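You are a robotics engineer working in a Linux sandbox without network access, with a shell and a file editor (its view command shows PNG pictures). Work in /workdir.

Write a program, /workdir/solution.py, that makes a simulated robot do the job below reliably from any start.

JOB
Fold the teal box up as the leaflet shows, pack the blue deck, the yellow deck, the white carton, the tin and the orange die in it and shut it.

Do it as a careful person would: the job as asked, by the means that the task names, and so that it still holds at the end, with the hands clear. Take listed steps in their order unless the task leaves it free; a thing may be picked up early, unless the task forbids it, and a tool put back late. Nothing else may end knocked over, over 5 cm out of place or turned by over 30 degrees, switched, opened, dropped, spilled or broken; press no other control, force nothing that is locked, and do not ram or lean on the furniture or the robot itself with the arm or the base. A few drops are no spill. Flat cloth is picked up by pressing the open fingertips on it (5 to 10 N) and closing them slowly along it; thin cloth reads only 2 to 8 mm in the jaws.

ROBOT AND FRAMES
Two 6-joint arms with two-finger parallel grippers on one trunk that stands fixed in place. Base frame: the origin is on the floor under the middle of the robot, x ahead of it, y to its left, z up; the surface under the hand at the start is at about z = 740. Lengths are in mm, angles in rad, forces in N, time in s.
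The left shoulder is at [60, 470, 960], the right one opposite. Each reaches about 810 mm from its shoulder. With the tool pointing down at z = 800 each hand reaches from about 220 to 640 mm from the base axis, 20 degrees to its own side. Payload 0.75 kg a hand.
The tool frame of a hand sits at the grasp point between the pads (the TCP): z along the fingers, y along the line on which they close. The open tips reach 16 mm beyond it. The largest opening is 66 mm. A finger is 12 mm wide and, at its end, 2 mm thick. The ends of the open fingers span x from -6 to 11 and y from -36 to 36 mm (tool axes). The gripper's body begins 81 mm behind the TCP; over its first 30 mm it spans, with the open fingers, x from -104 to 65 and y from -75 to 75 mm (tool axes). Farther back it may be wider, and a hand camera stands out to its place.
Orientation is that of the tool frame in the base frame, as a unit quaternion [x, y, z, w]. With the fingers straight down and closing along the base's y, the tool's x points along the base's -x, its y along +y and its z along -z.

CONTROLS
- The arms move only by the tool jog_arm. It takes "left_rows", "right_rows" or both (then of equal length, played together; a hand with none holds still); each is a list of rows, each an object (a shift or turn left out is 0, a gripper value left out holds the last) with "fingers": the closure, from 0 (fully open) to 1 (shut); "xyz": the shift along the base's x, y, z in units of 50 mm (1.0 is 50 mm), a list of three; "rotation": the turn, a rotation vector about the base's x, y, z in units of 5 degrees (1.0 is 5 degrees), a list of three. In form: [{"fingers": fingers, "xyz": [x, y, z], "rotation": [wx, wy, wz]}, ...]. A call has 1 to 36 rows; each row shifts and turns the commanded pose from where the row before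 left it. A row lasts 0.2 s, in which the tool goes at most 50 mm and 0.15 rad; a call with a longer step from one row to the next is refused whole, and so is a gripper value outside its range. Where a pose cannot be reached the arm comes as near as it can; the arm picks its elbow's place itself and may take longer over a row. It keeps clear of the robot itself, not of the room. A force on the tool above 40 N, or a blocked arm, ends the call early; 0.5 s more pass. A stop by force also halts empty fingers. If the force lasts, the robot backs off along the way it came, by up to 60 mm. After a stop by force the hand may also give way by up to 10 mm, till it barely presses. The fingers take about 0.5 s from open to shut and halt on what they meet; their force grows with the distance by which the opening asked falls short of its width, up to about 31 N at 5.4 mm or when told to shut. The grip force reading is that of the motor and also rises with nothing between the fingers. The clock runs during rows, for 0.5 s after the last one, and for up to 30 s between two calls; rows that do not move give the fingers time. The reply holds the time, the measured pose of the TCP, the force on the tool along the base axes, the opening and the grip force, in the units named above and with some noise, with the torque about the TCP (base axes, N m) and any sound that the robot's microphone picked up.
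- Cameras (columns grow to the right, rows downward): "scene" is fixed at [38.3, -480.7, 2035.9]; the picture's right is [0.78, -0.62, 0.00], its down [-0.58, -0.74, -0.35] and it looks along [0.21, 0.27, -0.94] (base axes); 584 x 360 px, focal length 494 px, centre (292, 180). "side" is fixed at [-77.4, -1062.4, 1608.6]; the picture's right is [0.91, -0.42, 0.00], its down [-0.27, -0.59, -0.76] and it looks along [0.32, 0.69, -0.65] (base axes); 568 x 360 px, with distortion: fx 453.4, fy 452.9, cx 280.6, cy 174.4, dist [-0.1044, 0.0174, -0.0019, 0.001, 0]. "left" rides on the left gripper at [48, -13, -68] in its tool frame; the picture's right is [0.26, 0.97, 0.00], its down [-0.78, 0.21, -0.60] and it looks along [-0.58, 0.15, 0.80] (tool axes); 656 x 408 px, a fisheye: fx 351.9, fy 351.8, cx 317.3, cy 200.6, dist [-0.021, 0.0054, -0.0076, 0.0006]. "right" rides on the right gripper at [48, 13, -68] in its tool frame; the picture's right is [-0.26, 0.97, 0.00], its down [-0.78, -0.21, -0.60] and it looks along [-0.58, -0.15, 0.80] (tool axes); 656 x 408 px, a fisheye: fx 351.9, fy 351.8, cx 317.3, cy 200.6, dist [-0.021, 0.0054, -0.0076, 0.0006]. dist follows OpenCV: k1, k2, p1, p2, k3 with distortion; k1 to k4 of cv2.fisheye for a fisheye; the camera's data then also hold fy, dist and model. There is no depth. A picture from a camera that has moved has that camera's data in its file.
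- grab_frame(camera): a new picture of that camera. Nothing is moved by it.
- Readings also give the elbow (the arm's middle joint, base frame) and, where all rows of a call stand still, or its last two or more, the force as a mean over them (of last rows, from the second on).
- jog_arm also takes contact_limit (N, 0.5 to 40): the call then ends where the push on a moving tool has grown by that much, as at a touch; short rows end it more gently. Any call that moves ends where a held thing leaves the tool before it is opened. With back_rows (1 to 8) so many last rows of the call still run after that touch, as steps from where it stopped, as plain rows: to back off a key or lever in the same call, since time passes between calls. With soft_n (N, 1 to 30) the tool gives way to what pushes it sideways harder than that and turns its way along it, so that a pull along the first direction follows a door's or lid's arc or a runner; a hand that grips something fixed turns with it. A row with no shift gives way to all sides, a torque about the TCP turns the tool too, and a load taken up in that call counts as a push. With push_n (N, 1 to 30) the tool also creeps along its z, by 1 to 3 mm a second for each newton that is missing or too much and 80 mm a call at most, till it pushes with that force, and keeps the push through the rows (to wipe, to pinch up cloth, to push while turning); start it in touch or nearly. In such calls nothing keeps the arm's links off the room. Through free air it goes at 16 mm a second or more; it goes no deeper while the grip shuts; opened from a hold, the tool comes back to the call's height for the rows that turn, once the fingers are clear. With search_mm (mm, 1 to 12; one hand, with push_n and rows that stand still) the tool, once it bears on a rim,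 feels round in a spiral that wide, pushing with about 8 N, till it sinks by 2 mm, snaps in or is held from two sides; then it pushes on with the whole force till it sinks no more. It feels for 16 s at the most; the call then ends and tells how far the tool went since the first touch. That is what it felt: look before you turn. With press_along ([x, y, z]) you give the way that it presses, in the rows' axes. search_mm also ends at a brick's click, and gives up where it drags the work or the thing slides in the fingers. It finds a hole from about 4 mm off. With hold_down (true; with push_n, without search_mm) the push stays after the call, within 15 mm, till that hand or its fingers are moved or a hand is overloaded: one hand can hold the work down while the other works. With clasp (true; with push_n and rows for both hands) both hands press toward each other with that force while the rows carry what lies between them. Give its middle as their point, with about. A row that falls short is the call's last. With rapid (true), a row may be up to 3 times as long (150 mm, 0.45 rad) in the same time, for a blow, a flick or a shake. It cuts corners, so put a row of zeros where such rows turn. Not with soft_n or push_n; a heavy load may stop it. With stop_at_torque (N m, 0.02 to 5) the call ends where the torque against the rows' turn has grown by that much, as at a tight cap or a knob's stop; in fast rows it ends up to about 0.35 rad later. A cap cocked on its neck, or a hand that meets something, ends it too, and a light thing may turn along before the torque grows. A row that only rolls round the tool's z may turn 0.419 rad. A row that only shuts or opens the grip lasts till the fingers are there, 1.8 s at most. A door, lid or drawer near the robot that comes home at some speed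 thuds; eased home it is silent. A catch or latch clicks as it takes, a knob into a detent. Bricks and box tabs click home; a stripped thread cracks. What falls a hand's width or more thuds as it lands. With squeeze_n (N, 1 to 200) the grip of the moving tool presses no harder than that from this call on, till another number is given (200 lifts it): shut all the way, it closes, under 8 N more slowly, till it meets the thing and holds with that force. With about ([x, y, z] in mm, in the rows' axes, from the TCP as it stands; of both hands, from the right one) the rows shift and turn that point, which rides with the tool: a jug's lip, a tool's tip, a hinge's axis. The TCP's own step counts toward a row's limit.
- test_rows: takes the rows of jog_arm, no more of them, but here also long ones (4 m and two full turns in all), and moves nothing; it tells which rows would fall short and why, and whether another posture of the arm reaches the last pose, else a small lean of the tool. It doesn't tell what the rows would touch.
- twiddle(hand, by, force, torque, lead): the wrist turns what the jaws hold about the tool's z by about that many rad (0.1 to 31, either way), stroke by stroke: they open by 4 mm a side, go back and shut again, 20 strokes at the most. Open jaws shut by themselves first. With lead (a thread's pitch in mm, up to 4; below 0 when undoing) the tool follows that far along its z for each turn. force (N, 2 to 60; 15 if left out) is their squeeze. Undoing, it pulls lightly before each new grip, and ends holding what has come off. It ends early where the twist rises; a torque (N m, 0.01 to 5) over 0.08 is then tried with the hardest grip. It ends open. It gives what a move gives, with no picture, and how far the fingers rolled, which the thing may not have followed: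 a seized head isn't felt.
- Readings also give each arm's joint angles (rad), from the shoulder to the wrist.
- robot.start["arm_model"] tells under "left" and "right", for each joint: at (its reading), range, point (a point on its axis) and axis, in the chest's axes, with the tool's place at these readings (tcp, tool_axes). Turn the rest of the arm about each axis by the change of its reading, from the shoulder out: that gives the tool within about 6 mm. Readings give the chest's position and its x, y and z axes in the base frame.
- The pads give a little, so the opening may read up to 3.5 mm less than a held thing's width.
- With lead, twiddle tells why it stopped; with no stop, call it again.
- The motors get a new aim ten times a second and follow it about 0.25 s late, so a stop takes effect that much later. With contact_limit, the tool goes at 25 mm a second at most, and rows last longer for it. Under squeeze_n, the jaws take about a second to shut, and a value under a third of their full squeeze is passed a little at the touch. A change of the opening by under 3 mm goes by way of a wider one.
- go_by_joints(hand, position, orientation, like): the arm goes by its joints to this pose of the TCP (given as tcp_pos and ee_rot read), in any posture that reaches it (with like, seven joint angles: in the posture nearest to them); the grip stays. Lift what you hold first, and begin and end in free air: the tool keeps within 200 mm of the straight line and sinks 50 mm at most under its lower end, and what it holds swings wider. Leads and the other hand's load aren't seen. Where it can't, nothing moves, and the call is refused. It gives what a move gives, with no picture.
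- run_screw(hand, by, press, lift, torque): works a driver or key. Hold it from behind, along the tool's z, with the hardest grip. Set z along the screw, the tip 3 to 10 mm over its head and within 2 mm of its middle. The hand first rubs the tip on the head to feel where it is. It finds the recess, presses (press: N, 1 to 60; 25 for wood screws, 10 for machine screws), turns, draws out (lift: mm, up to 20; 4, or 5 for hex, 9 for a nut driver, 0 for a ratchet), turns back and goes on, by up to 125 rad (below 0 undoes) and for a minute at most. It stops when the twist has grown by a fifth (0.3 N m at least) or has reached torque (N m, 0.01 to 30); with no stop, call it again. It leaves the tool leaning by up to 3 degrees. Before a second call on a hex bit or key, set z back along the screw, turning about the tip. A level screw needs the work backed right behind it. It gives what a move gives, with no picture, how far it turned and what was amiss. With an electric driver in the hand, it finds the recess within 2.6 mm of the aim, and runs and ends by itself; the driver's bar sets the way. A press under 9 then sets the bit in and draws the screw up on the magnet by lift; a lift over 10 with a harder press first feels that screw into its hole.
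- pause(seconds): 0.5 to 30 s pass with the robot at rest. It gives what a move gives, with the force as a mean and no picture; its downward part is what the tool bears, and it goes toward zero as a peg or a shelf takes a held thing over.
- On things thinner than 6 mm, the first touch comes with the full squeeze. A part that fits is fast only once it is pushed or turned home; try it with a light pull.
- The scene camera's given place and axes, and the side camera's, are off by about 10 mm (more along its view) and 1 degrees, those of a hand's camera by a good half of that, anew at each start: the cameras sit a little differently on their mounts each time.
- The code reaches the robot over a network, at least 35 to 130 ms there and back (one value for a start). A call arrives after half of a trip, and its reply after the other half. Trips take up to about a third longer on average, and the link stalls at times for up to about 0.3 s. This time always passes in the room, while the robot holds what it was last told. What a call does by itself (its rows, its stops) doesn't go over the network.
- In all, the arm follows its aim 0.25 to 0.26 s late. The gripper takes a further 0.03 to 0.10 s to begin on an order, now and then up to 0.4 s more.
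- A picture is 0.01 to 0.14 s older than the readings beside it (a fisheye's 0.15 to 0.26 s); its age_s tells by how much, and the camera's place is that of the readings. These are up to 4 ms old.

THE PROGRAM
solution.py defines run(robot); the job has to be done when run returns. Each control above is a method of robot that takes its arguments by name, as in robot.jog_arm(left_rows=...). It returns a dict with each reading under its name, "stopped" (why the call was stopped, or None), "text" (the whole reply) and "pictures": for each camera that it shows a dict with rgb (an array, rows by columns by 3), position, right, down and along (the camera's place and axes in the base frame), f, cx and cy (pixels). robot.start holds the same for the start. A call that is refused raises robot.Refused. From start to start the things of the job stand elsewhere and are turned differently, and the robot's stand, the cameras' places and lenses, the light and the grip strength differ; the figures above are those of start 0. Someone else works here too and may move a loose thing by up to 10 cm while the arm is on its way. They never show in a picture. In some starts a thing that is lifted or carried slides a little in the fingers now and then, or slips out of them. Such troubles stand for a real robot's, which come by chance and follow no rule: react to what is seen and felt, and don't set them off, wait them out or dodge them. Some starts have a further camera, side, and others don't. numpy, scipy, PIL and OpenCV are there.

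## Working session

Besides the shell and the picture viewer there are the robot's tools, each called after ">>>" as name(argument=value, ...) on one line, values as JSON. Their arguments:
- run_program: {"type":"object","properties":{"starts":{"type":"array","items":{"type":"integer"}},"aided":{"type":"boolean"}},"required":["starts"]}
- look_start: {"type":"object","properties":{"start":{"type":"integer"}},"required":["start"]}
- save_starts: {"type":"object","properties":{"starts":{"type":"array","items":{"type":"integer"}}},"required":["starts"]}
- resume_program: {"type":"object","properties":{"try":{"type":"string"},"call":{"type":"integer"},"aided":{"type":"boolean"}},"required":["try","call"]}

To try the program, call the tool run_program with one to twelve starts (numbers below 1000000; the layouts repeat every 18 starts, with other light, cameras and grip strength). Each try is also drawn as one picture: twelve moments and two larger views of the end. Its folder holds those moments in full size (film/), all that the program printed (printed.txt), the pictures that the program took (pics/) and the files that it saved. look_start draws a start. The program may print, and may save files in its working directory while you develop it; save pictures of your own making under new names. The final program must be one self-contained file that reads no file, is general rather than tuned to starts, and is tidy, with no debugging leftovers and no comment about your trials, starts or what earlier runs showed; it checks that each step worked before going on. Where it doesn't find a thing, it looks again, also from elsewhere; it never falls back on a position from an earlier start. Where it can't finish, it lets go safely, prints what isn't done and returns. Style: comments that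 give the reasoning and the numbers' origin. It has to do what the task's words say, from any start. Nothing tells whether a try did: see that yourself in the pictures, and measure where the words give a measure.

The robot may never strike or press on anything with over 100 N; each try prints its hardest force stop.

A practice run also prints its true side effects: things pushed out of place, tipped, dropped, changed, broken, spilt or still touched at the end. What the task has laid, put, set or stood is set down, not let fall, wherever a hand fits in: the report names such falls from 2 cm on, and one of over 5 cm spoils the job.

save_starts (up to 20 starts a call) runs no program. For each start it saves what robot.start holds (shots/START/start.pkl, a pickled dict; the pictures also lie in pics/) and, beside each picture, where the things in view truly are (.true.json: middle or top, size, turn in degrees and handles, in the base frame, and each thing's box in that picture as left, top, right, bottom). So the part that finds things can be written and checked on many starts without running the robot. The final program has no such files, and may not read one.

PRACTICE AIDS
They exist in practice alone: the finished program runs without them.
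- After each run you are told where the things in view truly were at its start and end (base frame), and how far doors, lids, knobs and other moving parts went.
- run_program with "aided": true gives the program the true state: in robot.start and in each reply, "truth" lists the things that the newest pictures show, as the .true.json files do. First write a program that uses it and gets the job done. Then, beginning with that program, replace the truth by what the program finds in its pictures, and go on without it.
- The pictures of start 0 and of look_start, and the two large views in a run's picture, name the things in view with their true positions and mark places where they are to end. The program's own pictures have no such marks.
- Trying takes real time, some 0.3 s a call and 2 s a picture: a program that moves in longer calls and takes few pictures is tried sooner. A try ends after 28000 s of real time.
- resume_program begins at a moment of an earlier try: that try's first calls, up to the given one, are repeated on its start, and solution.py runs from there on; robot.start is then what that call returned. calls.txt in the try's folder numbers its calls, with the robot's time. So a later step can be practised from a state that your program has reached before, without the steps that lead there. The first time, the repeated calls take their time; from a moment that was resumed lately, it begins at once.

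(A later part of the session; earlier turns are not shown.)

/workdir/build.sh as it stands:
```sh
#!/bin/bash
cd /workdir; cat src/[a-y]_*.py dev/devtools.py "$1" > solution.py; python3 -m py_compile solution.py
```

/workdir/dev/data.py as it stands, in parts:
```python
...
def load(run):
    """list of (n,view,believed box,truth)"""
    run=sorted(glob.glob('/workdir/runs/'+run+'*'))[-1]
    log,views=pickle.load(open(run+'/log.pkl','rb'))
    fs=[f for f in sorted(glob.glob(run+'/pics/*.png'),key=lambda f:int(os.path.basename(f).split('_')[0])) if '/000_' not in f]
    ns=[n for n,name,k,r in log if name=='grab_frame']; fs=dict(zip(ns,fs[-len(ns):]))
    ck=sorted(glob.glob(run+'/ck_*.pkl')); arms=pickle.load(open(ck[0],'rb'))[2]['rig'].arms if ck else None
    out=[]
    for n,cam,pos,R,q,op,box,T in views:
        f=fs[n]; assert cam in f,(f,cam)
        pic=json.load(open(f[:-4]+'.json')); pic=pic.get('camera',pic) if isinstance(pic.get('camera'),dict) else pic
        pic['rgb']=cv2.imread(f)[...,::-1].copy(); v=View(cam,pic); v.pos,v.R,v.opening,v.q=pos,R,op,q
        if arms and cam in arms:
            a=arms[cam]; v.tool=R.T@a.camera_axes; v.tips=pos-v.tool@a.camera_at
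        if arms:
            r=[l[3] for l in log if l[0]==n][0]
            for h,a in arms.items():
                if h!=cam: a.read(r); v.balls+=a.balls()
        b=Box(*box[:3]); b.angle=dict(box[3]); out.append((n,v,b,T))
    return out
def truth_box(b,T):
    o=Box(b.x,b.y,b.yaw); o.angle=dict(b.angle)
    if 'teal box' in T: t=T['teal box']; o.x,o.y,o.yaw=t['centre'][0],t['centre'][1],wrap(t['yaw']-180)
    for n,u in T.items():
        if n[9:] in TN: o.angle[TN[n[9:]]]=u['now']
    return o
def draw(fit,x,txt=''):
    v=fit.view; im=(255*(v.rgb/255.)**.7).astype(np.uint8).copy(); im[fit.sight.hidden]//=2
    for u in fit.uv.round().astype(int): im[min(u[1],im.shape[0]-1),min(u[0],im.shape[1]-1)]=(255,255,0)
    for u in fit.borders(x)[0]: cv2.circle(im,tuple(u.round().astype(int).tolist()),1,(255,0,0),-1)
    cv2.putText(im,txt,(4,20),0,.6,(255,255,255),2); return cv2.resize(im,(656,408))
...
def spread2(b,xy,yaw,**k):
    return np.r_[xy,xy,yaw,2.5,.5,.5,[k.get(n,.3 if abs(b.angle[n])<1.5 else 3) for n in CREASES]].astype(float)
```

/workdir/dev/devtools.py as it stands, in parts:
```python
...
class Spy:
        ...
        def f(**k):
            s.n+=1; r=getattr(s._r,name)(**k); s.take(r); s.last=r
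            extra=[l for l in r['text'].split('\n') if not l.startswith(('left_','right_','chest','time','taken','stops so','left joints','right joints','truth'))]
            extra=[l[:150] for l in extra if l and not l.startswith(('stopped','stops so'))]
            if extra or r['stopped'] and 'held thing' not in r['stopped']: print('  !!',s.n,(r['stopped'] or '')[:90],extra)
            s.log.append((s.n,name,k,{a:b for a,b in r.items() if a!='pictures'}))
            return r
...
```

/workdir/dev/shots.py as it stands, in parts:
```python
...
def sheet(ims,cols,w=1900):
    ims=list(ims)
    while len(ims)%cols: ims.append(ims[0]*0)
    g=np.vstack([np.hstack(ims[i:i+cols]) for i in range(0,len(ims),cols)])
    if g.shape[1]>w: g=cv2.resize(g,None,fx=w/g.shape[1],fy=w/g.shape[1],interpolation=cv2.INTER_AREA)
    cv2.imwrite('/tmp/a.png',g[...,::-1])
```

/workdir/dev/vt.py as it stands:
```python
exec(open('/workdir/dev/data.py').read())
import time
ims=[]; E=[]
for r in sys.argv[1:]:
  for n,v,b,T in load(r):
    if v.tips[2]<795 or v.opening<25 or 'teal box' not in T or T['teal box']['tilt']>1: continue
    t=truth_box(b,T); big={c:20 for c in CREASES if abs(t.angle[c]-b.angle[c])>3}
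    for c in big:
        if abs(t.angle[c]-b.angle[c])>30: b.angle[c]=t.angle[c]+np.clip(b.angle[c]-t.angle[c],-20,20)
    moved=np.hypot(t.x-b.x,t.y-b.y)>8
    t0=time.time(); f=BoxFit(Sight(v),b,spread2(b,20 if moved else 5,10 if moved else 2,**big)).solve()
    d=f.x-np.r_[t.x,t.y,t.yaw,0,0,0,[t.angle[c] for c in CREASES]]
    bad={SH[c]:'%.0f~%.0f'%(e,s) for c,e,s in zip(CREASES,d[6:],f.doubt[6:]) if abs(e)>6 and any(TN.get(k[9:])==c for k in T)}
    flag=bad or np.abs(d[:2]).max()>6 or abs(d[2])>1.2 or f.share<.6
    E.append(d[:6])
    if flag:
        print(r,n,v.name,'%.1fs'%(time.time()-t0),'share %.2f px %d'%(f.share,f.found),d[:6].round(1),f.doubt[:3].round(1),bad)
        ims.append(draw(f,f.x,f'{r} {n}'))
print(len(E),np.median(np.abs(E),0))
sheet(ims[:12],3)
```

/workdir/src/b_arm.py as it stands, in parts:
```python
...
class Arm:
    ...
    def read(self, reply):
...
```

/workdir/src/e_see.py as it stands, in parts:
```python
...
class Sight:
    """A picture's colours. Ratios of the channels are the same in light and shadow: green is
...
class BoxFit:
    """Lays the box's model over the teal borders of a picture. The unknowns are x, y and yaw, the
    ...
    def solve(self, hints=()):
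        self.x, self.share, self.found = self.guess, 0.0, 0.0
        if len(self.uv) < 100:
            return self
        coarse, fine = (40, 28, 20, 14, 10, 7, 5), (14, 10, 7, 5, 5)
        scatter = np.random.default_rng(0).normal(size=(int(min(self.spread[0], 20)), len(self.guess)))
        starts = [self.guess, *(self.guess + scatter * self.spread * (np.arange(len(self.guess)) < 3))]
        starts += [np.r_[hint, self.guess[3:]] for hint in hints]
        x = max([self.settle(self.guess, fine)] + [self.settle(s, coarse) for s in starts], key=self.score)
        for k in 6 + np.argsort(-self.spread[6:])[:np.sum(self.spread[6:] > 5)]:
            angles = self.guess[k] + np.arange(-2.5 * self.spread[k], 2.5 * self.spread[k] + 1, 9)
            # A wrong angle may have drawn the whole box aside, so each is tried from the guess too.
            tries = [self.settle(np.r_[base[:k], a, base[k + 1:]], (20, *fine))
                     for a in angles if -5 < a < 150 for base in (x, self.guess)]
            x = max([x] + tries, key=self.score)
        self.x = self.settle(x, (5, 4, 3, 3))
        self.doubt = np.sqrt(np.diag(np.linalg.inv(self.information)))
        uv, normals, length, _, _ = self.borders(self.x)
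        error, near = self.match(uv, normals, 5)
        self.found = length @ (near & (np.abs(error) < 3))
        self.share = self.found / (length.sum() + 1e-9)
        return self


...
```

```bash
cd /workdir; sed -n 330,600p src/f_fold.py; cat dev/devtools.py
```

```text
        cut = Section(self.box, -52, END_Y, (0, 1), (-1, 0), 10)

        def inner(u, z, tilt, opening, push=(0, 0), step=4):
            pose = cut.pose(u, z, tilt, opening, -1, step=step)
            pose.push = push[0] * cut.out + push[1] * EZ
            return pose
        rig.go("left", [inner(70, 95, -25, 0, step=20), inner(65, 52, -25, 0, step=10)])
        self.note("left")
        rig.move("left", [inner(73 * cosd(a), 73 * sind(a), t, o) for a, t, o in ((50, -25, 0), (62, -30, 0), (75, -38, 28), (90, -44, 56))])
        self.note("left")
        rig.move("left", [inner(-24, 69, -46, 60, (-2, 0))])
        self.note("left")

        rig.move("left", [inner(-35, 55, -42, 56, (0, -5))], squeeze_n=25)
        self.note("left")
        rig.move("left", [inner(u, z, tilt, (2.5 - u) / cosd(tilt), (0, -push), 3) for u, z, tilt, push in ((-37, 38, -24, 8), (-32, 25, -10, 7), (-27, 14, -2, 7), (-26, 3, 0, 10))], rest=2)
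        self.note("left")
        rig.move("left", [inner(-26, 3, 0, 28, (0, -3)), inner(-17, 3, 0, 18, (0, -2), 2)], squeeze_n=200)
        self.note("left")
        rig.move("left", [inner(-8, 3, 0, 9, (0, -2), 1.5)], rest=2)
        self.note("left")
        rig.move("left", [inner(-5, 3, 0, 3, (0, 0), 1.5)], rest=2)
        self.note("left")
        rig.move("left", [cut.pose(-3.5, 5, 0, 30)] * 2 + [cut.pose(-3.5, 90, -15, 40, step=15)])
        self.see("left", {"front": 90, "top": 90, "inner": 90})
        self.pin(22)
        rig.move("right", [grip.pose(self.box)])
        let_go(rig, "right", 80, 46)
        self.see("right")

    def pin(self, force, along=(0.25, -0.4, -1)):
        """The left fingertips press on the top of the front wall."""
        ways = [[Pose(self.box.at(-30, 78, z), self.box.R @ tool(along, (k, 0, 0)), 0, (0, 0, -push), step)
                 for z, push, step in ((75, 0, 30), (50, 0, 8), (45, force, 1.5))] for k in (1, -1)]
        way = first(self.left, ((w, w) for w in ways))
        self.rig.travel("left", way[:2], within=2)
        self.rig.move("left", way[2:], rest=3)
        self.note("left")

    def back_ears(self):
        for s in (-1, 1):
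            for _ in range(3):
                if self.box.angle[f"back ear{s}"] > 85:
                    break
                self.ear(s, -1, 160, 38, 20)
        let_go(self.rig, "left", 40, 0)

    def raise_lid(self):
        rig, box = self.rig, self.box
        rig.travel("right", [Pose(box.at(-20, -260, 150), box.R @ tool((0, 0.5, -1), (0, 1, 0)), OPEN)])
        grip = self.grip = first(self.left, ((g, [g.pose(box, 60), g.pose(box)]) for g in (
            Grip(rig, "left", -45, 78, -1, lean) for lean in (10, 18, 25))))
        grip.take(box)
        self.box = grip.carry(box, 405, min(self.board_edge - 115, -100), 0)
        cut = Section(self.box, -35, -END_Y, (0, -1), (-1, 0))

        def outer(u, z, tilt=-48, step=8):
            return cut.pose(u, z, tilt, OPEN, 1, step=step)
        rig.travel("right", [outer(243, 90, step=30)])
        self.see("right")
        box = self.box
        cut = Section(box, -35, -END_Y, (0, -1), (-1, 0))
        rig.move("left", [grip.pose(box, 32)])
        rig.go("right", [outer(243, 70, step=30), outer(243, 18, step=12)], within=2.5)
        self.note("right")
        rig.move("right", [outer(230, 7, step=5), outer(208, 7, step=5)])
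        rig.move("left", [grip.pose(box, push=20, step=3)])
        self.note("right")
        rig.move("right", [outer(208 * cosd(a), 208 * sind(a), np.interp(a, (20, 90), (-48, -25))) for a in (10, 20, 30, 40)])
        self.note("right")
        rig.move("right", [outer(170 * cosd(a), 170 * sind(a), -35) for a in (55, 70, 85, 100, 105)], rest=15)
        self.note("right")
        rig.move("right", [outer(170 * cosd(a), 170 * sind(a), -35) for a in (90, 70, 50)] + [outer(150, 140, -35), outer(190, 230, -35, 20)])
        self.see("right", {"back": 36, "lid": 15})

    def wing(self, s):
        rig, box, name = self.rig, self.box, f"wing{s}"
        back, lid = box.angle["back"], box.angle["lid"]
        way = [(0, back, lid), (35, (back + 70) / 2, lid), (70, 72, 12), (95, 87, 5), (130, 66, 8), (100, 55, 10), (68, 47, 11)]

        def pose(side, slant, angles, out=0.0, opening=0.0, step=5.0):
            along = vec(-s * sind(slant), cosd(slant))
            return box.bent(dict(zip((name, "back", "lid"), angles))).holding(
                name, *(vec(s * (WING_X + 22), LID_Y - 113) - out * along), along, side, opening, step)
        k = first(self.right, (((side, slant), [pose(side, slant, way[0], 50)] + [pose(side, slant, w) for w in way])
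                               for slant in (20, 14, 8, 0, -8) for side in (1, -1)))
        dbg(k)
        rig.travel("right", [pose(*k, way[0], 50, 56, 30), pose(*k, way[0], 0, 56, 12)], 230, within=2)
        self.note("right")
        rig.move("right", [pose(*k, way[0])], rest=3, squeeze_n=200)
        rig.move("right", [pose(*k, w) for w in way[1:4]], rest=10)
        rig.move("right", [pose(*k, way[4], step=3)], rest=15)
        self.note("right")
        rig.move("right", [pose(*k, w) for w in way[5:]] + [pose(*k, way[-1], 0, 30)] * 2 + [pose(*k, way[-1], 60, 30, 15)])
        self.see("right", {name: 68, "back": 47, "lid": 11})

    def crease_wing(self, s):
        rig, name = self.rig, f"wing{s}"
        R, t = self.box.frames()["lid"]
        rest = self.box.angle[name]

        def pose(side, tilt, span, ask=None, back=0.0, gap=0.0, step=3.0):
            across, outward = R @ vec(s * sind(tilt), 0, cosd(tilt)), R @ vec(s * cosd(tilt), 0, -sind(tilt))
            along = cosd(11) * R[:, 1] - sind(11) * outward
            corner = R @ vec(s * (WING_X - 33), LID_Y - 105 - back, -CARD / 2) + t
            return Pose(corner + TIP_HALF * outward + (span / 2 - gap) * across, tool(along, side * across),
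                        span if ask is None else ask, step=step)

        def span(tilt):
            # The wing's edge stays on the same spot of the pad, 8 mm from its inboard side.
            ahead = 33 * sind(tilt)
            return ahead + np.sqrt(36 ** 2 - (33 * cosd(tilt) - 8) ** 2) + CARD / 2
        edge = vec(33 + 36 * cosd(rest), 36 * sind(rest))
        start = np.degrees(np.arctan2(*edge) - np.arcsin(8 / np.linalg.norm(edge)))
        tilts = np.linspace(start, 0, 6)
        gap = (OPEN - span(start)) / 2
        side = first(self.right, ((k, [pose(k, start, OPEN, back=100)] + [pose(k, a, 40) for a in tilts]) for k in (1, -1)))
        rig.travel("right", [pose(side, start, OPEN, None, b, gap, step) for b, step in ((100, 30), (0, 12))], 230, within=2)
        self.note("right")
        rig.move("right", [pose(side, start, span(start), 14)], rest=3, squeeze_n=200)
        rig.move("right", [pose(side, a, span(a), 14) for a in tilts[1:]] + [pose(side, 0, 15, 14)], rest=10)
        self.note("right")
        rig.move("right", [pose(side, 0, 56, gap=5), pose(side, 0, 56, None, 100, 5, 15)])
        self.see("right", {name: 92})

    def wings(self):
        for s in (1, -1):
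            self.wing(s)
            self.crease_wing(s)

    def flap(self):
        rig, box = self.rig, self.box

        def pose(low, angle, back=0.0, opening=0.0):
            bent = box.bent({"back": box.angle["back"] - low, "flap": angle})
            return bent.holding("flap", 0, FLAP_Y - 12 - back, (0, 1), side, opening, 6)
        low = box.angle["back"] + box.angle["lid"] - 30
        way = [(0, 0), (low / 2, 30), (low, 70), (low, 105)]
        for side in (1, -1):
            if self.right.reaches([pose(*w) for w in way]):
                break
        rig.travel("right", [pose(0, 0, 60, 50), pose(0, 0, 0, 50)], 240, within=2)
        rig.move("right", [pose(0, 0)], rest=3, squeeze_n=200)
        rig.move("right", [pose(*w) for w in way], rest=10)
        self.note("right")
        rig.move("right", [pose(low, 65), pose(0, 58), *[pose(0, 58, 0, 30)] * 2, pose(0, 58, 60, 30)])
        self.see("right", {"flap": 58})

    def set_down(self):
        rig = self.rig
        rig.travel("right", [Pose(self.box.at(-30, -270, 240), self.box.R @ tool((0, 0.6, -1), (0, 1, 0)), OPEN)], 240)
        self.box = self.grip.carry(self.box, 350, min(self.board_edge - 102, -60), 0)
        let_go(rig, "left", 70, 40)
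        self.see("left")

    def transfer(self, thing):
        """A hand and its poses for taking a thing to its slot, or else to the front half of the
        box, which both hands reach. It leans about the line on which it closes."""
        box, (x, y), height = self.box, thing.slot, thing.size[2]
        for y, slide in ((y, thing.slide), (22, 0)):
            for lean in (0, 12, 20, 26, 31):
                for hand, side in (("left", 1), ("right", -1)):
                    R = tool((0, 0, -1), (side, 0, 0)) @ turn(EY, -lean)
                    held = vec(0, side * min(lean, thing.size[1] - 25) / 3, height - 13) + 6 * R[:, 2] * [1, 1, 0]

                    def pose(place, yaw, opening=None, step=20.0, push=0):
                        return Pose(place + turn(EZ, yaw) @ held, turn(EZ, yaw) @ R, opening, -push * EZ, step)
                    for yaw in sorted(thing.yaws(), key=lambda a: abs(wrap(a - box.yaw - 25 * side))):
                        over, wide = vec(*thing.foot[:2], TABLE + WALL + 12), min(thing.size[0] + 22, OPEN)
                        way = [pose(over + 15 * EZ, yaw, OPEN), pose(thing.foot, yaw, wide, 10),
                               pose(over, yaw, step=12), pose(box.at(x, y + slide, WALL + 12), box.yaw),
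                               pose(box.at(x, y + slide, CARD + 3), box.yaw, step=8),
                               pose(box.at(x, y, CARD + 2), box.yaw, step=4), pose(box.at(x, y, CARD), box.yaw, step=2, push=3)]
                        if self.rig.arms[hand].reaches(way):
                            return hand, way
        raise Failed(f"no hand can take the {thing.name} to the box")

    def stow(self, thing):
        rig = self.rig
        hand, way = self.transfer(thing)
        arm = rig.arms[hand]
        self.make_room(hand)
        rig.travel(hand, way[:1], 80 if hand == "left" else 200)
        self.find(thing, hand)
        other, way = self.transfer(thing)
        if other != hand:
            return
        dbg(hand, round(np.degrees(np.arccos(-way[0].R[2, 2]))))
        rig.go(hand, [Pose(way[1].p + up * EZ, way[1].R, way[1].opening, step=step) for up, step in ((50, 30), (30, 10))], within=2)
        rig.move(hand, way[1:2])
        rig.move(hand, [Pose(way[1].p, way[1].R, 0)], rest=3, squeeze_n=200)
        self.note(hand)
        rig.move(hand, way[2:4], loaded=True)
        arm.settle()
        rig.move(hand, way[4:], loaded=True, rest=2)
        self.note(hand)
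        end, wide = way[-1], min(thing.size[0] + 7, OPEN)
        rig.move(hand, [Pose(end.p, end.R, wide, step=2)] * 3 + [Pose(end.p + 30 * EZ, end.R, step=10), Pose(end.p + 75 * EZ, end.R, OPEN)])
        self.see(hand)
        self.find(thing, hand)

    def make_room(self, hand):
        """Takes the other hand away from over the box."""
        other, s = ("right", -1) if hand == "left" else ("left", 1)
        if s * self.box.local(self.rig.arms[other].p)[1] < 200:
            self.rig.travel(other, [Pose(self.box.at(-20, s * 250, 200), self.box.R @ tool((0, -0.5 * s, -1), (0, 1, 0)), OPEN)], 200)

    def pack(self):
        for thing in self.things:
            for _ in range(3):
                if np.abs(self.box.local(thing.foot)[:2] - thing.slot).max() < 10:
                    break
                self.stow(thing)
        self.make_room("left")

    def shut(self):
        rig, box, left, right = self.rig, self.box, self.left, self.right
        self.pin(22, (0.2, -0.8, -1))
        back = Section(box, -30, -END_Y, (0, -1), (-1, 0))

        def behind(u, z, opening=0.0, tilt=-48, step=8, inward=0):
            return back.pose(u, z, tilt, opening, -1, step=step, inward=inward)
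        rig.travel("right", [behind(215, 170, step=30), behind(205, 70, step=20)], 230)
        rig.move("right", [behind(150 * cosd(a), 150 * sind(a)) for a in (25, 40, 55, 70, 88)])
        rig.move("right", [behind(-15, 105, 30, step=5), behind(-30, 88, 50, -45, 4)])
        rig.move("right", [behind(-40, 72, 60, -45, 3)])
        front = Section(box, -30, END_Y, (0, 1), (-1, 0), 8)
        rig.move("left", [Pose(left.p + 5 * EZ, left.R, step=4), front.pose(45, 80, -42, 0, step=15), front.pose(70, 120, -50, OPEN, step=15)])
        self.see("left", {"back": 90, "lid": 53})
        front = Section(self.box, -30, END_Y, (0, 1), (-1, 0), 8)

        def on_flap(gape, angle, gap=0.0, inward=0, push=0, step=4, opening=38):
            """The lower fingertip on the flap's outer face, with the lid open by gape."""
            edge = vec(-2 * END_Y, WALL + CARD / 2) + 153 * vec(cosd(gape), sind(gape))
            down = vec(cosd(gape - angle), sind(gape - angle))
            u, z = edge + 24 * down + (gap + CARD / 2) * vec(-down[1], down[0])
            return front.pose(u, z, -42, opening, 1, push=push, inward=inward, step=step)
        gape, rest = 180 - self.box.angle["back"] - self.box.angle["lid"], self.box.angle["flap"]
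        rig.go("left", [on_flap(gape, rest, 35, step=20), on_flap(gape, rest, 8, step=10)], within=2)
        self.note("left")

        def both(poses, inward):
            rig.play({"left": left.plan(poses), "right": right.plan([behind(-40, 72, 60, -45, inward=inward)])})
            self.note("left")
        both([on_flap(gape, rest, -1, 2, 2)], 2)
        both([on_flap(gape - 2, rest + 15, 0, 7, 5, 2)], 7)
        both([on_flap(28, 92, 0, 8, 4, 3)], 8)
        both([on_flap(19, 112, 0, 9, 3, 3)], 9)
        both([on_flap(14, 112, 0, 9, 2, 2)], 9)
        both([front.pose(-17, 52, -22, 38, 1, push=4, inward=8, step=2)], 8)
        both([front.pose(-11, 50, -8, 38, 1, push=6, inward=4, step=2)], 5)
        both([front.pose(-4, 51, 0, 42, 1, push=5, step=2), front.pose(-4, 45, 0, 42, 1, push=8, step=1)], 3)
        rig.move("right", [behind(-25, 90, 60, -45), behind(60, 170, 60, -35, 20)])
        self.note("right")
        rig.move("left", [front.pose(-4, 60, 0, 42, 1), front.pose(50, 130, -30, OPEN, step=15)], rest=10)
        self.see("left")
        self.see("right")


import pickle, os
np.set_printoptions(suppress=True, linewidth=200, precision=1)
TN={'front wall':'front','wall top':'top','inner wall':'inner','back wall':'back','lid':'lid','lid flap':'flap','left side':'side1','right side':'side-1','left front ear':'front ear1','right front ear':'front ear-1','left back ear':'back ear1','right back ear':'back ear-1','left lid wing':'wing1','right lid wing':'wing-1'}
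class Spy:
    """counts calls, keeps the truth"""
    def __init__(s,robot,n=0):
        s._r=robot; s.n=n; s.start=robot.start; s.truth={}; s.Refused=robot.Refused; s.log=[]; s.views=[]; s.fresh=set(); s.take(robot.start)
    def take(s,r):
        if 'truth' in r and r.get('pictures'):
            s.fresh=set()
            for t in r['truth']: s.truth[t['name']]=t; s.fresh.add(t['name'])
    def __getattr__(s,name):
        def f(**k):
            s.n+=1; r=getattr(s._r,name)(**k); s.take(r); s.last=r
            extra=[l for l in r['text'].split('\n') if not l.startswith(('left_','right_','chest','time','taken','stops so','left joints','right joints','truth'))]
            extra=[l[:150] for l in extra if l and not l.startswith(('stopped','stops so'))]
            if extra or r['stopped'] and 'held thing' not in r['stopped']: print('  !!',s.n,(r['stopped'] or '')[:90],extra)
            s.log.append((s.n,name,k,{a:b for a,b in r.items() if a!='pictures'}))
            return r
        return f
def angles(spy):
    return {TN[n[9:]]:round(t["now"]) for n,t in spy.truth.items() if n[9:] in TN and n in spy.fresh and abs(t["now"])>=1.5}
def true_box(spy):
    t=spy.truth['teal box']; b=Box(t['centre'][0],t['centre'][1],wrap(t['yaw']-180))
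    for n,u in spy.truth.items():
        if n[9:] in TN: b.angle[TN[n[9:]]]=u['now']
    return b
def status(rig,box,h,msg=''):
    a=rig.arms[h]; t=rig.robot.truth.get('teal box',{})
    Rb=box.R.T@a.R
    I=lambda v:','.join('%d'%round(x) for x in v)
    print(f'{rig.robot.n} {msg} {h[0]} p',','.join('%.1f'%x for x in box.local(a.p)),'z',I(Rb[:,2]*100),'op',a.opening,'g',a.grip,'F',I(a.force@box.R),*(('|',I(t.get('centre')),t.get('yaw'),t.get('tilt'),str(angles(rig.robot)).replace("'",'').replace(': ','=')) if rig.robot.log and rig.robot.log[-1][1]=='grab_frame' else ()))
def save(rig,name,**state):
    r=rig.robot; rig.robot=None
    pickle.dump((r.n,r.truth,{k:(v.__dict__ if False else v) for k,v in dict(state,rig=rig).items()}),open(f'ck_{name}.pkl','wb')); rig.robot=r
    print('==',name,r.n)
def restore(robot,path):
    n,truth,state=pickle.load(open('/workdir/runs/'+path,'rb'))
    spy=Spy(robot,n); spy.truth={**truth,**spy.truth}; state['rig'].robot=spy
    return state
import sys,types
_m=types.ModuleType('sol'); sys.modules['sol']=_m
for _n,_c in list(globals().items()):
    if isinstance(_c,type) and _c.__module__==__name__: _c.__module__='sol'; setattr(_m,_n,_c)
def true_box(spy):
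    t=spy.truth['teal box']; b=Box(t['centre'][0],t['centre'][1],wrap(t['yaw']-180))
    for n,u in spy.truth.items():
        if n[9:] in TN: b.angle[TN[n[9:]]]=u['now']
    ys=[]
    for n,s in (('teal box front wall',1),('teal box back wall',-1)):
        if n in spy.fresh: ys.append(np.degrees(np.arctan2(*(s*np.array(spy.truth[n]['axis'])[1::-1]))))
    if ys: b.yaw=b.yaw+np.clip(wrap(np.mean(ys)-b.yaw,180),-.5,.5)
    return b
def peek(rig,h='right',msg='',cam=None):
    rig.look(cam or h); rig.box=rig.box if 'MOCK' in globals() else update_box(rig); status(rig,rig.box,h,msg); return rig.box
def setup(robot):
    rig=Rig(Spy(robot)); box=rig.box=true_box(rig.robot)
    for h in HANDS:
        v=View(h,robot.start['pictures'][h]); rig.place_view(v,rig.arms[h]); calibrate_mount(rig.arms[h],v)
    R=box.R; park(rig,'right')
    for h,views in (('left',(((0,170,170),(-.0,-.45,-1),(1,0,0)),((-60,130,150),(.4,-.5,-1),(0,1,0)),((30,150,200),(.4,-.7,-1),(.5,1,0)))),
                    ('right',(((0,-60,150),(-.5,0,-1),(0,1,0)),((-40,0,130),(0,-.4,-1),(-1,.3,0)),((60,-20,130),(.1,-.3,-1),(-1,0,0)),((0,-120,150),(0,.1,-1),(-1,0,0))))):
        S=[]; a=rig.arms[h]
        for (x,y,z),zz,yy in views:
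            try: rig.travel(h,[Pose(box.at(x,y,z),R@tool(zz,yy))])
            except Failed as e: print(e); continue
            s,good,seen=sight_blank(rig,h,box,(40,30,20,12,8,5,3)); S.append(s); calibrate_joints(a,S)
        if h=='left': rig.go(h,[Pose((330,300,1000),tool((0,0,-1),(0,1,0)))])
    return rig,box

def update_box(rig):
    b=true_box(rig.robot)
    if 'teal box' not in rig.robot.fresh: b.x,b.y,b.yaw=rig.box.x,rig.box.y,rig.box.yaw; print('   (box not in view)')
    for n,m in TN.items():
        if 'teal box '+n not in rig.robot.fresh: b.angle[m]=rig.box.angle[m]
    spy=rig.robot
    C={n:c for n,c in (('lid',(0,-201.1,0)),('lid flap',(0,-294.6,0)),('left lid wing',(110,-198.6,0)),('right lid wing',(-110,-198.6,0))) if 'teal box '+n in spy.fresh}
    if C and 'teal box back wall' not in spy.fresh and spy.truth.get('teal box',{}).get('tilt',0)<2:
        known='teal box lid' in spy.fresh
        def res(x):
            F=b.bent({'back':x[0],'lid':x[1]}).frames()
            return np.r_[np.concatenate([F[TN[n]][0]@c+F[TN[n]][1]-spy.truth['teal box '+n]['centre'] for n,c in C.items()]),(x[1]-b.angle['lid'])*(10 if known else .1)]
        b.angle['back'],b.angle['lid']=least_squares(res,[b.angle['back'],b.angle['lid']]).x
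        if b.angle['back']>3: print('(B%.0f L%.0f)'%(b.angle['back'],b.angle['lid']),end='')
    return b


def dbg(*a): print(*a,end=' ')
def park(rig,h):
    s=1 if h=='left' else -1
    rig.travel(h,[Pose((330,s*330,900),tool((0,0,-1),(0,1,0)))])
SH={'front':'F','top':'T','inner':'I','back':'B','lid':'L','flap':'P','side1':'s+','side-1':'s-','front ear1':'fe+','front ear-1':'fe-','back ear1':'be+','back ear-1':'be-','wing1':'w+','wing-1':'w-'}
def _note(job,h,cam=None):
    rig=job.rig; v=rig.look(cam or h); a=rig.arms[h]; spy=rig.robot
    if 'MOCK' in globals(): print(); return
    spy.views.append((spy.n,cam or h,v.pos,v.R,a.q.copy(),a.opening,(job.box.x,job.box.y,job.box.yaw,dict(job.box.angle)),{n:spy.truth[n] for n in spy.fresh}))
    t=spy.truth['teal box']; I=lambda v:','.join('%d'%round(x) for x in v)
    A={k:v for k,v in angles(spy).items() if abs(v-job.said.get(k,0))>=3}; job.said.update(A)
    print(f'[{spy.n}{h[0]}',I(job.box.local(a.p)),'o%.0f'%a.opening,'F'+I(a.force@job.box.R),'|',*((I(t['centre'][:2]),'%d'%wrap(t['yaw']-180),*(['t%d'%t['tilt']] if t['tilt']>1 else [])) if 'teal box' in spy.fresh else ()),*['%s=%d'%(SH[k],v) for k,v in A.items()],end=']\n')
def _see(job,h,expect={}):
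    job.box.angle.update(expect); _note(job,h)
    if 'MOCK' not in globals(): job.rig.box=job.box; job.box=update_box(job.rig)
def _survey(job):
    b=job.box; job.rig.travel('right',[Pose(b.at(0,-40,150),b.R@tool((0,0,-1),(-1,0,0)),OPEN)]); job.see('right')
def _truth_thing(job,thing):
    t=job.rig.robot.truth[thing.name]; thing.foot=vec(*t['centre'][:2],t['foot_top_z'][0]); thing.yaw=t['yaw']; return t
def _find(job,thing,h):
    if job.rig.robot.log[-1][1]!='grab_frame': _note(job,h)
    t=_truth_thing(job,thing); print('<%s'%thing.name,job.box.local(thing.foot).round(),round(wrap(thing.yaw-job.box.yaw)),t['tilt'],thing.name in job.rig.robot.fresh,end='> ')
Job.find=_find
Job.see,Job.note,Job.survey=_see,_note,_survey
def begin(robot):
    rig,box=setup(robot); job=Job(rig,box); job.said={}
    for t in job.things: _truth_thing(job,t)
    if 'red parts board' not in rig.robot.truth:
        job.board_edge=min(rig.robot.truth[n]['centre'][1] for n in ('yellow deck','white carton','tin') if n in rig.robot.truth)-52; return job
    t=rig.robot.truth['red parts board']; Rb=turn(EZ,t['yaw'])
    job.board_edge=min((Rb@vec(a*t['size'][0]/2,b*t['size'][1]/2,0))[1] for a in(1,-1) for b in(1,-1))+t['centre'][1]
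    return job
def steps(job,*names):
    try:
        for n in names:
            getattr(job,n)(); save(job.rig,n,job=job)
    except Failed as e:
        if 'MOCK' in globals(): raise
        print('FAILED',e)
    finally:
        r=job.rig.robot; pickle.dump((r.log,r.views),open('log.pkl','wb'))

def resume(robot,path):
    job=restore(robot,path)['job']; job.said={}
    if not hasattr(job,'things'):
        job.things=things()
        for t in job.things: _truth_thing(job,t)
    for a in job.rig.arms.values():
        a.read(robot.start)
        if hasattr(a,'bias'): a.order=a.order-a.bias; del a.bias
    return job
```

```bash
cd /workdir; cat dev/shots.py; sed -i "s/r=\[l\[3\] for l in log if l\[0\]==n\]\[0\]/r=[l[3] for l in log if l[0]<=n and 'left_ee_rot' in l[3]]/; s/if h!=cam: a.read(r); v.balls+=a.balls()/if h!=cam and r: a.read(r[-1]); v.balls+=a.balls()/" dev/data.py; time python3 dev/vt.py 040_start0 040_start2 040_start7 040_start9 050 051 059 062
```

```text
import sys,pickle,runpy,json,numpy as np,cv2
_G=runpy.run_path('/workdir/solution.py'); globals().update(_G['run'].__globals__)
def shot(s):
    st=pickle.load(open(f'/workdir/shots/{s}/start.pkl','rb')); th={}
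    for c in st['pictures']:
        for t in json.load(open(f'/workdir/shots/{s}/pics/000_{c}.true.json'))['things']: th[t['name']]=t
    return st,th
def sheet(ims,cols,w=1900):
    ims=list(ims)
    while len(ims)%cols: ims.append(ims[0]*0)
    g=np.vstack([np.hstack(ims[i:i+cols]) for i in range(0,len(ims),cols)])
    if g.shape[1]>w: g=cv2.resize(g,None,fx=w/g.shape[1],fy=w/g.shape[1],interpolation=cv2.INTER_AREA)
    cv2.imwrite('/tmp/a.png',g[...,::-1])
040_start0 41 right 1.8s share 1.00 px 436 [ 4.1  7.  -0.3 -0.4  0.   0. ] [1.7 4.2 0.4] {}
040_start0 144 left 5.4s share 0.76 px 1225 [ 0.5  4.4 -0.1 -0.6  0.5  0.1] [2.6 0.4 0.2] {'fe+': '-7~1', 's-': '-8~19', 'fe-': '-8~6', 'be-': '9~20'}
040_start0 146 left 6.2s share 0.81 px 1138 [ 3.1  6.2 -0.1 -3.5 -0.2 -0.4] [0.2 0.3 0.1] {'F': '7~0', 'fe+': '-11~1', 'fe-': '-19~1'}
040_start0 156 right 2.3s share 0.98 px 730 [-0.6  8.2  0.2 -2.3 -0.2  0.3] [1.  0.6 0.2] {}
040_start2 119 right 2.0s share 0.32 px 255 [-27.7 -34.1  22.3  -0.    0.1   0. ] [ 5.3 10.3  5.3] {'be+': '19~5'}
040_start2 135 right 0.4s share 0.78 px 1449 [ 7.3  0.4  0.1 -5.  -0.4  0.5] [0.3 0.3 0.1] {'s-': '-8~0'}
040_start2 153 left 5.0s share 0.76 px 1693 [ 4.8  0.4  0.8 -1.8 -0.3  0.3] [0.4 0.4 0.1] {'fe+': '-11~1'}
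040_start2 155 left 5.6s share 0.87 px 1459 [ 2.9 -0.3  0.6 -3.5  0.3 -0.5] [0.2 0.3 0.1] {'T': '9~7', 'I': '-10~7', 'fe+': '-18~1', 'fe-': '-42~2'}
040_start2 161 left 6.5s share 0.92 px 1890 [ 2.5 -0.1 -0.1 -3.  -0.2  0.3] [0.5 0.4 0.1] {'be-': '10~20'}
040_start2 165 right 5.3s share 0.99 px 715 [-0.1  4.2  0.4 -1.9 -0.2  0.2] [1.  1.1 0.2] {'F': '7~20', 'fe-': '6~20'}
040_start7 102 right 1.7s share 0.62 px 443 [25.9 -3.6  0.5  0.4  0.1  0.1] [10.1  3.   0.3] {'s+': '55~15'}
040_start7 113 right 1.1s share 0.97 px 502 [-1.8 -0.   0.   0.8  0.3  0.2] [1.  0.7 0.3] {'fe+': '8~14'}
040_start7 121 right 0.9s share 0.97 px 484 [-0.6 -0.9 -0.  -0.6  0.  -0.1] [0.9 1.1 0.2] {'be+': '6~7'}
040_start9 189 left 5.8s share 0.94 px 1820 [ 6.7  1.7  0.2 -1.5  0.5  0.2] [0.3 0.3 0.1] {'fe+': '-12~1'}
040_start9 191 left 5.0s share 0.88 px 1668 [ 4.4  0.3  0.8 -2.   0.5 -0.5] [0.2 0.3 0.1] {'I': '-7~8', 'fe+': '-19~1', 'fe-': '-42~2'}
040_start9 197 left 3.4s share 0.94 px 2120 [ 2.   0.2  0.5 -2.4  0.1  0.3] [0.4 0.4 0.1] {'T': '-9~2', 'I': '11~2'}
050 153 left 4.7s share 0.95 px 1859 [ 3.4  0.4  0.3 -2.4  0.  -0. ] [0.5 0.6 0.1] {'T': '12~8', 'I': '-11~7'}
050 157 left 5.6s share 0.91 px 2415 [ 3.6  0.6  0.4 -1.8 -0.1  0.3] [0.5 0.5 0.1] {'fe+': '-10~1'}
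050 159 left 4.0s share 0.82 px 1534 [ 3.1  4.5  0.6 -2.2 -0.2 -0.4] [0.2 0.3 0.1] {'F': '6~0', 'T': '8~7', 'I': '-15~8', 'fe+': '-12~1', 'fe-': '-17~1'}
050 180 left 2.6s share 0.86 px 1212 [-5.4 -0.4 -0.2 -1.3 -0.1  0.2] [3.4 0.5 0.1] {'T': '10~20', 'I': '-8~20', 'fe+': '-7~1'}
050 189 right 2.3s share 0.96 px 1142 [-0.6  3.4  0.7 -3.8 -0.2  0.4] [0.9 1.  0.1] {'T': '-7~20', 'I': '7~20'}
050 206 right 0.9s share 0.77 px 1118 [-2.8  7.3  0.7  0.1 -0.5 -0.1] [0.7 1.3 0.1] {'L': '9~1'}
050 211 right 0.9s share 0.61 px 652 [-7.9  3.9  0.9 -1.2 -0.3  0.2] [1.8 2.2 0.4] {'B': '33~3'}
051 180 left 2.6s share 0.86 px 1247 [-5.1  0.5 -0.6 -1.3 -0.1  0.2] [3.5 0.5 0.1] {'T': '11~20', 'I': '-9~20', 'fe+': '-7~1'}
051 228 right 0.7s share 0.71 px 950 [-0.5  6.   0.9 -2.1 -0.3  0.5] [0.5 1.7 0.1] {'L': '31~1'}
051 231 right 0.9s share 0.07 px 73 [  1.8 -10.2   1.1   0.3  -0.2  -0. ] [4.8 2.9 1.5] {'L': '-20~20'}
051 233 right 0.3s share 0.42 px 582 [-5.1  0.5 -0.2 -0.6 -0.1  0.2] [2.5 2.6 0.6] {}
051 237 right 0.9s share 0.78 px 1071 [-8.1 -3.3  0.9 -0.5 -0.   0.3] [0.8 1.1 0.2] {'L': '-22~4'}
051 249 right 0.3s share 0.35 px 436 [-5.4  3.7  1.  -0.1  0.   0. ] [3.5 2.4 1.1] {}
059 234 right 0.3s share 0.40 px 572 [-3.9 -1.4  0.8 -0.8 -0.1  0.1] [2.7 3.8 0.6] {}
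059 238 right 0.3s share 0.80 px 1069 [-7.1 -2.1  1.3 -2.  -0.3  0.4] [0.7 1.4 0.2] {}
059 245 right 1.1s share 0.65 px 438 [-1.5  1.7 -1.2 -2.1 -0.1 -0.1] [1.6 1.7 0.6] {'w+': '-31~8'}
059 270 right 0.9s share 0.47 px 625 [ 0.6  2.7 -0.  -0.9  0.  -0.2] [0.9 1.6 0.3] {}
059 317 right 2.4s share 0.90 px 781 [ 3.1 37.8  0.1  1.2  0.1 -0.3] [1.6 3.  0.4] {'L': '32~3', 'P': '12~3'}
059 319 left 1.5s share 0.37 px 309 [-16.1  -1.8  -0.2   0.9   0.   -0. ] [4.3 2.  0.5] {'L': '-20~20'}
059 320 right 0.3s share 0.52 px 370 [-1.5  5.7  0.   2.3  0.3  0.2] [2.3 3.4 1.5] {}
062 291 left 2.5s share 0.00 px 0 [ 8.  -2.   0.4  0.   0.   0. ] [20. 20. 10.] {'w-': '-14~20'}
062 304 left 1.5s share 1.00 px 904 [ 3.2  2.9  0.4 -3.  -0.   0. ] [1.  2.3 0.2] {'P': '8~8'}
062 316 right 0.3s share 0.54 px 939 [-1.3  2.6  1.1 -1.6 -0.2  0.1] [0.8 0.7 0.3] {}Traceback (most recent call last):
  File "/workdir/dev/vt.py", line 13, in <module>
    bad={SH[c]:'%.0f~%.0f'%(e,s) for c,e,s in zip(CREASES,d[6:],f.doubt[6:]) if abs(e)>6 and any(TN.get(k[9:])==c for k in T)}
                                                                ^^^^^^^
AttributeError: 'BoxFit' object has no attribute 'doubt'

real	3m23.137s
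user	3m22.713s
sys	0m0.331s
```

```bash
cd /workdir; cat dev/mock.py dev/mockall.sh exp/e19.py exp/e20.py; cat dev/show.py; ls runs | tail -40
```

```text
# dry run: perfect arms, stale pictures.  mock.py START
import sys,os,pickle,runpy,numpy as np,io,contextlib
from scipy.spatial.transform import Rotation as Rot
os.makedirs('/tmp/mock',exist_ok=True); os.chdir('/tmp/mock')
G=runpy.run_path('/workdir/solution.py'); G=G['run'].__globals__
st=pickle.load(open(f'/workdir/shots/{sys.argv[1]}/start.pkl','rb'))
import json
th={}
for c in ['scene','side','left','right']:
    for t in json.load(open(f'/workdir/shots/{sys.argv[1]}/pics/000_{c}.true.json'))['things']: th[t['name']]=t
st['truth']=list(th.values())
class Rb:
    start=st
    class Refused(Exception): pass
    def __getattr__(s,n):
        def f(**k):
            for h in('left','right'):
                rows=k.get(h+'_rows',[]); assert len(rows)<=36
                for r in rows: assert np.linalg.norm(r['xyz'])<1 and np.linalg.norm(r['rotation'])*5<8.59,r
            return dict(stopped=None,text='',pictures={k['camera']:st['pictures'][k['camera']]} if 'camera' in k else {})
        return f
play=G['Rig'].play
def play2(self,plans,**o):
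    r=play(self,plans,**o)
    for h in plans:
        a=self.arms[h]; a.q=a.order+a.droop(a.q)-a.slack-a.give(a.q,a.push); a.opening=a.opening_asked; a.grip=10
    return r
G['Rig'].play=play2
G['MOCK']=True
if 'correct' in G: G['correct']=lambda *a,**k:None
if 'calibrate_joints' in G: G['calibrate_joints']=lambda *a,**k:None
G['sight_blank']=lambda *a,**k:(0,0,0)
G['calibrate_mount']=lambda *a,**k:None
b=io.StringIO()
try:
    with contextlib.redirect_stdout(b): G['run'](Rb())
    print('mock ok')
finally:
    if len(sys.argv)>2: print(b.getvalue())
#!/bin/bash
for s in ${@:-$(seq 0 17)}; do echo $s; done | xargs -P2 -I{} sh -c 'echo {} $(python3 /workdir/dev/mock.py {} 2>&1 | grep -E "mock ok|Error|Failed|, in " | tail -4 | sed "s/.*line //; s/sol.//" | tr "\n" " " | cut -c1-220)' | sort -n

ALL=('side_walls','ears','front','roll_over','back_ears','raise_lid','wings','flap','set_down','pack','shut')
def run(robot):
    steps(begin(robot),*ALL)

def run(robot):
    job=resume(robot,'059_start2/ck_set_down.pkl')
    for a in job.rig.arms.values(): a.settle(1.0)
    steps(job,'pack','shut')
import sys,glob,cv2,numpy as np,os
# show.py run [n1 n2 ...|-k for last k] 
run=sorted(glob.glob('/workdir/runs/'+sys.argv[1]+'*'))[-1] if sys.argv[1]!='L' else sorted(glob.glob('/workdir/runs/*'))[-1]
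fs=sorted(glob.glob(run+'/pics/*.png'),key=lambda f:int(os.path.basename(f).split('_')[0])); fs=[f for f in fs if '/000_' not in f]
a=sys.argv[2:]; cols=3
if a and a[0].startswith('c'): cols=int(a[0][1:]); a=a[1:]
if not a: print([os.path.basename(f)[:-4] for f in fs]); sys.exit()
if a[0].startswith('-'): fs=fs[int(a[0]):]
else: fs=[fs[int(i)] for i in a]
ims=[]
for f in fs:
    im=cv2.imread(f)
    if 'left' in f or 'right' in f: im=cv2.rotate(im,cv2.ROTATE_180)
    im=(255*(im/255.)**0.75).astype(np.uint8)
    im=cv2.resize(im,(656,408),interpolation=cv2.INTER_CUBIC); cv2.putText(im,os.path.basename(f)[:-4],(4,18),0,.6,(0,255,255),2); ims.append(im)
cols=min(cols,len(ims))
while len(ims)%cols: ims.append(ims[0]*0)
g=np.vstack([np.hstack(ims[i:i+cols]) for i in range(0,len(ims),cols)])
if g.shape[1]>1600: g=cv2.resize(g,None,fx=1600/g.shape[1],fy=1600/g.shape[1],interpolation=cv2.INTER_AREA)
cv2.imwrite('/tmp/a.png',g)
030_start4
031_start0
031_start2
031_start7
031_start9
032_start0
032_start7
032_start9
033_start7
034_start7
035_start7
036_start2
037_start2
038_start2
039_start2
040_start0
040_start2
040_start7
040_start9
041_start2
042_start2
043_start2
044_start2
045_start2
046_start2
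047_start2
048_start2
049_start2
050_start2
051_start2
053_start2
054_start2
055_start2
056_start2
057_start2
058_start2
059_start2
060_start2
061_start2
062_start2
```

```bash
cd /workdir; sed -i 's/self.x, self.share, self.found = self.guess, 0.0, 0.0/self.x, self.doubt, self.share, self.found = self.guess, self.spread, 0.0, 0.0/' src/e_see.py; ./build.sh exp/e19.py; cat > /tmp/v2.py <<'E'
exec(open('/workdir/dev/data.py').read())
ims=[]
for r,ns in (('051',(228,231,233,237,249)),('059',(245,270,317,319,320)),('062',(291,316))):
  for n,v,b,T in load(r):
    if n in ns:
        t=truth_box(b,T); f=BoxFit(Sight(v),t,spread2(t,5,2)); ims.append(draw(f,f.guess,f'{r} {n} truth'))
sheet(ims,3)
E
python3 /tmp/v2.py
```

```text
(no output)
```

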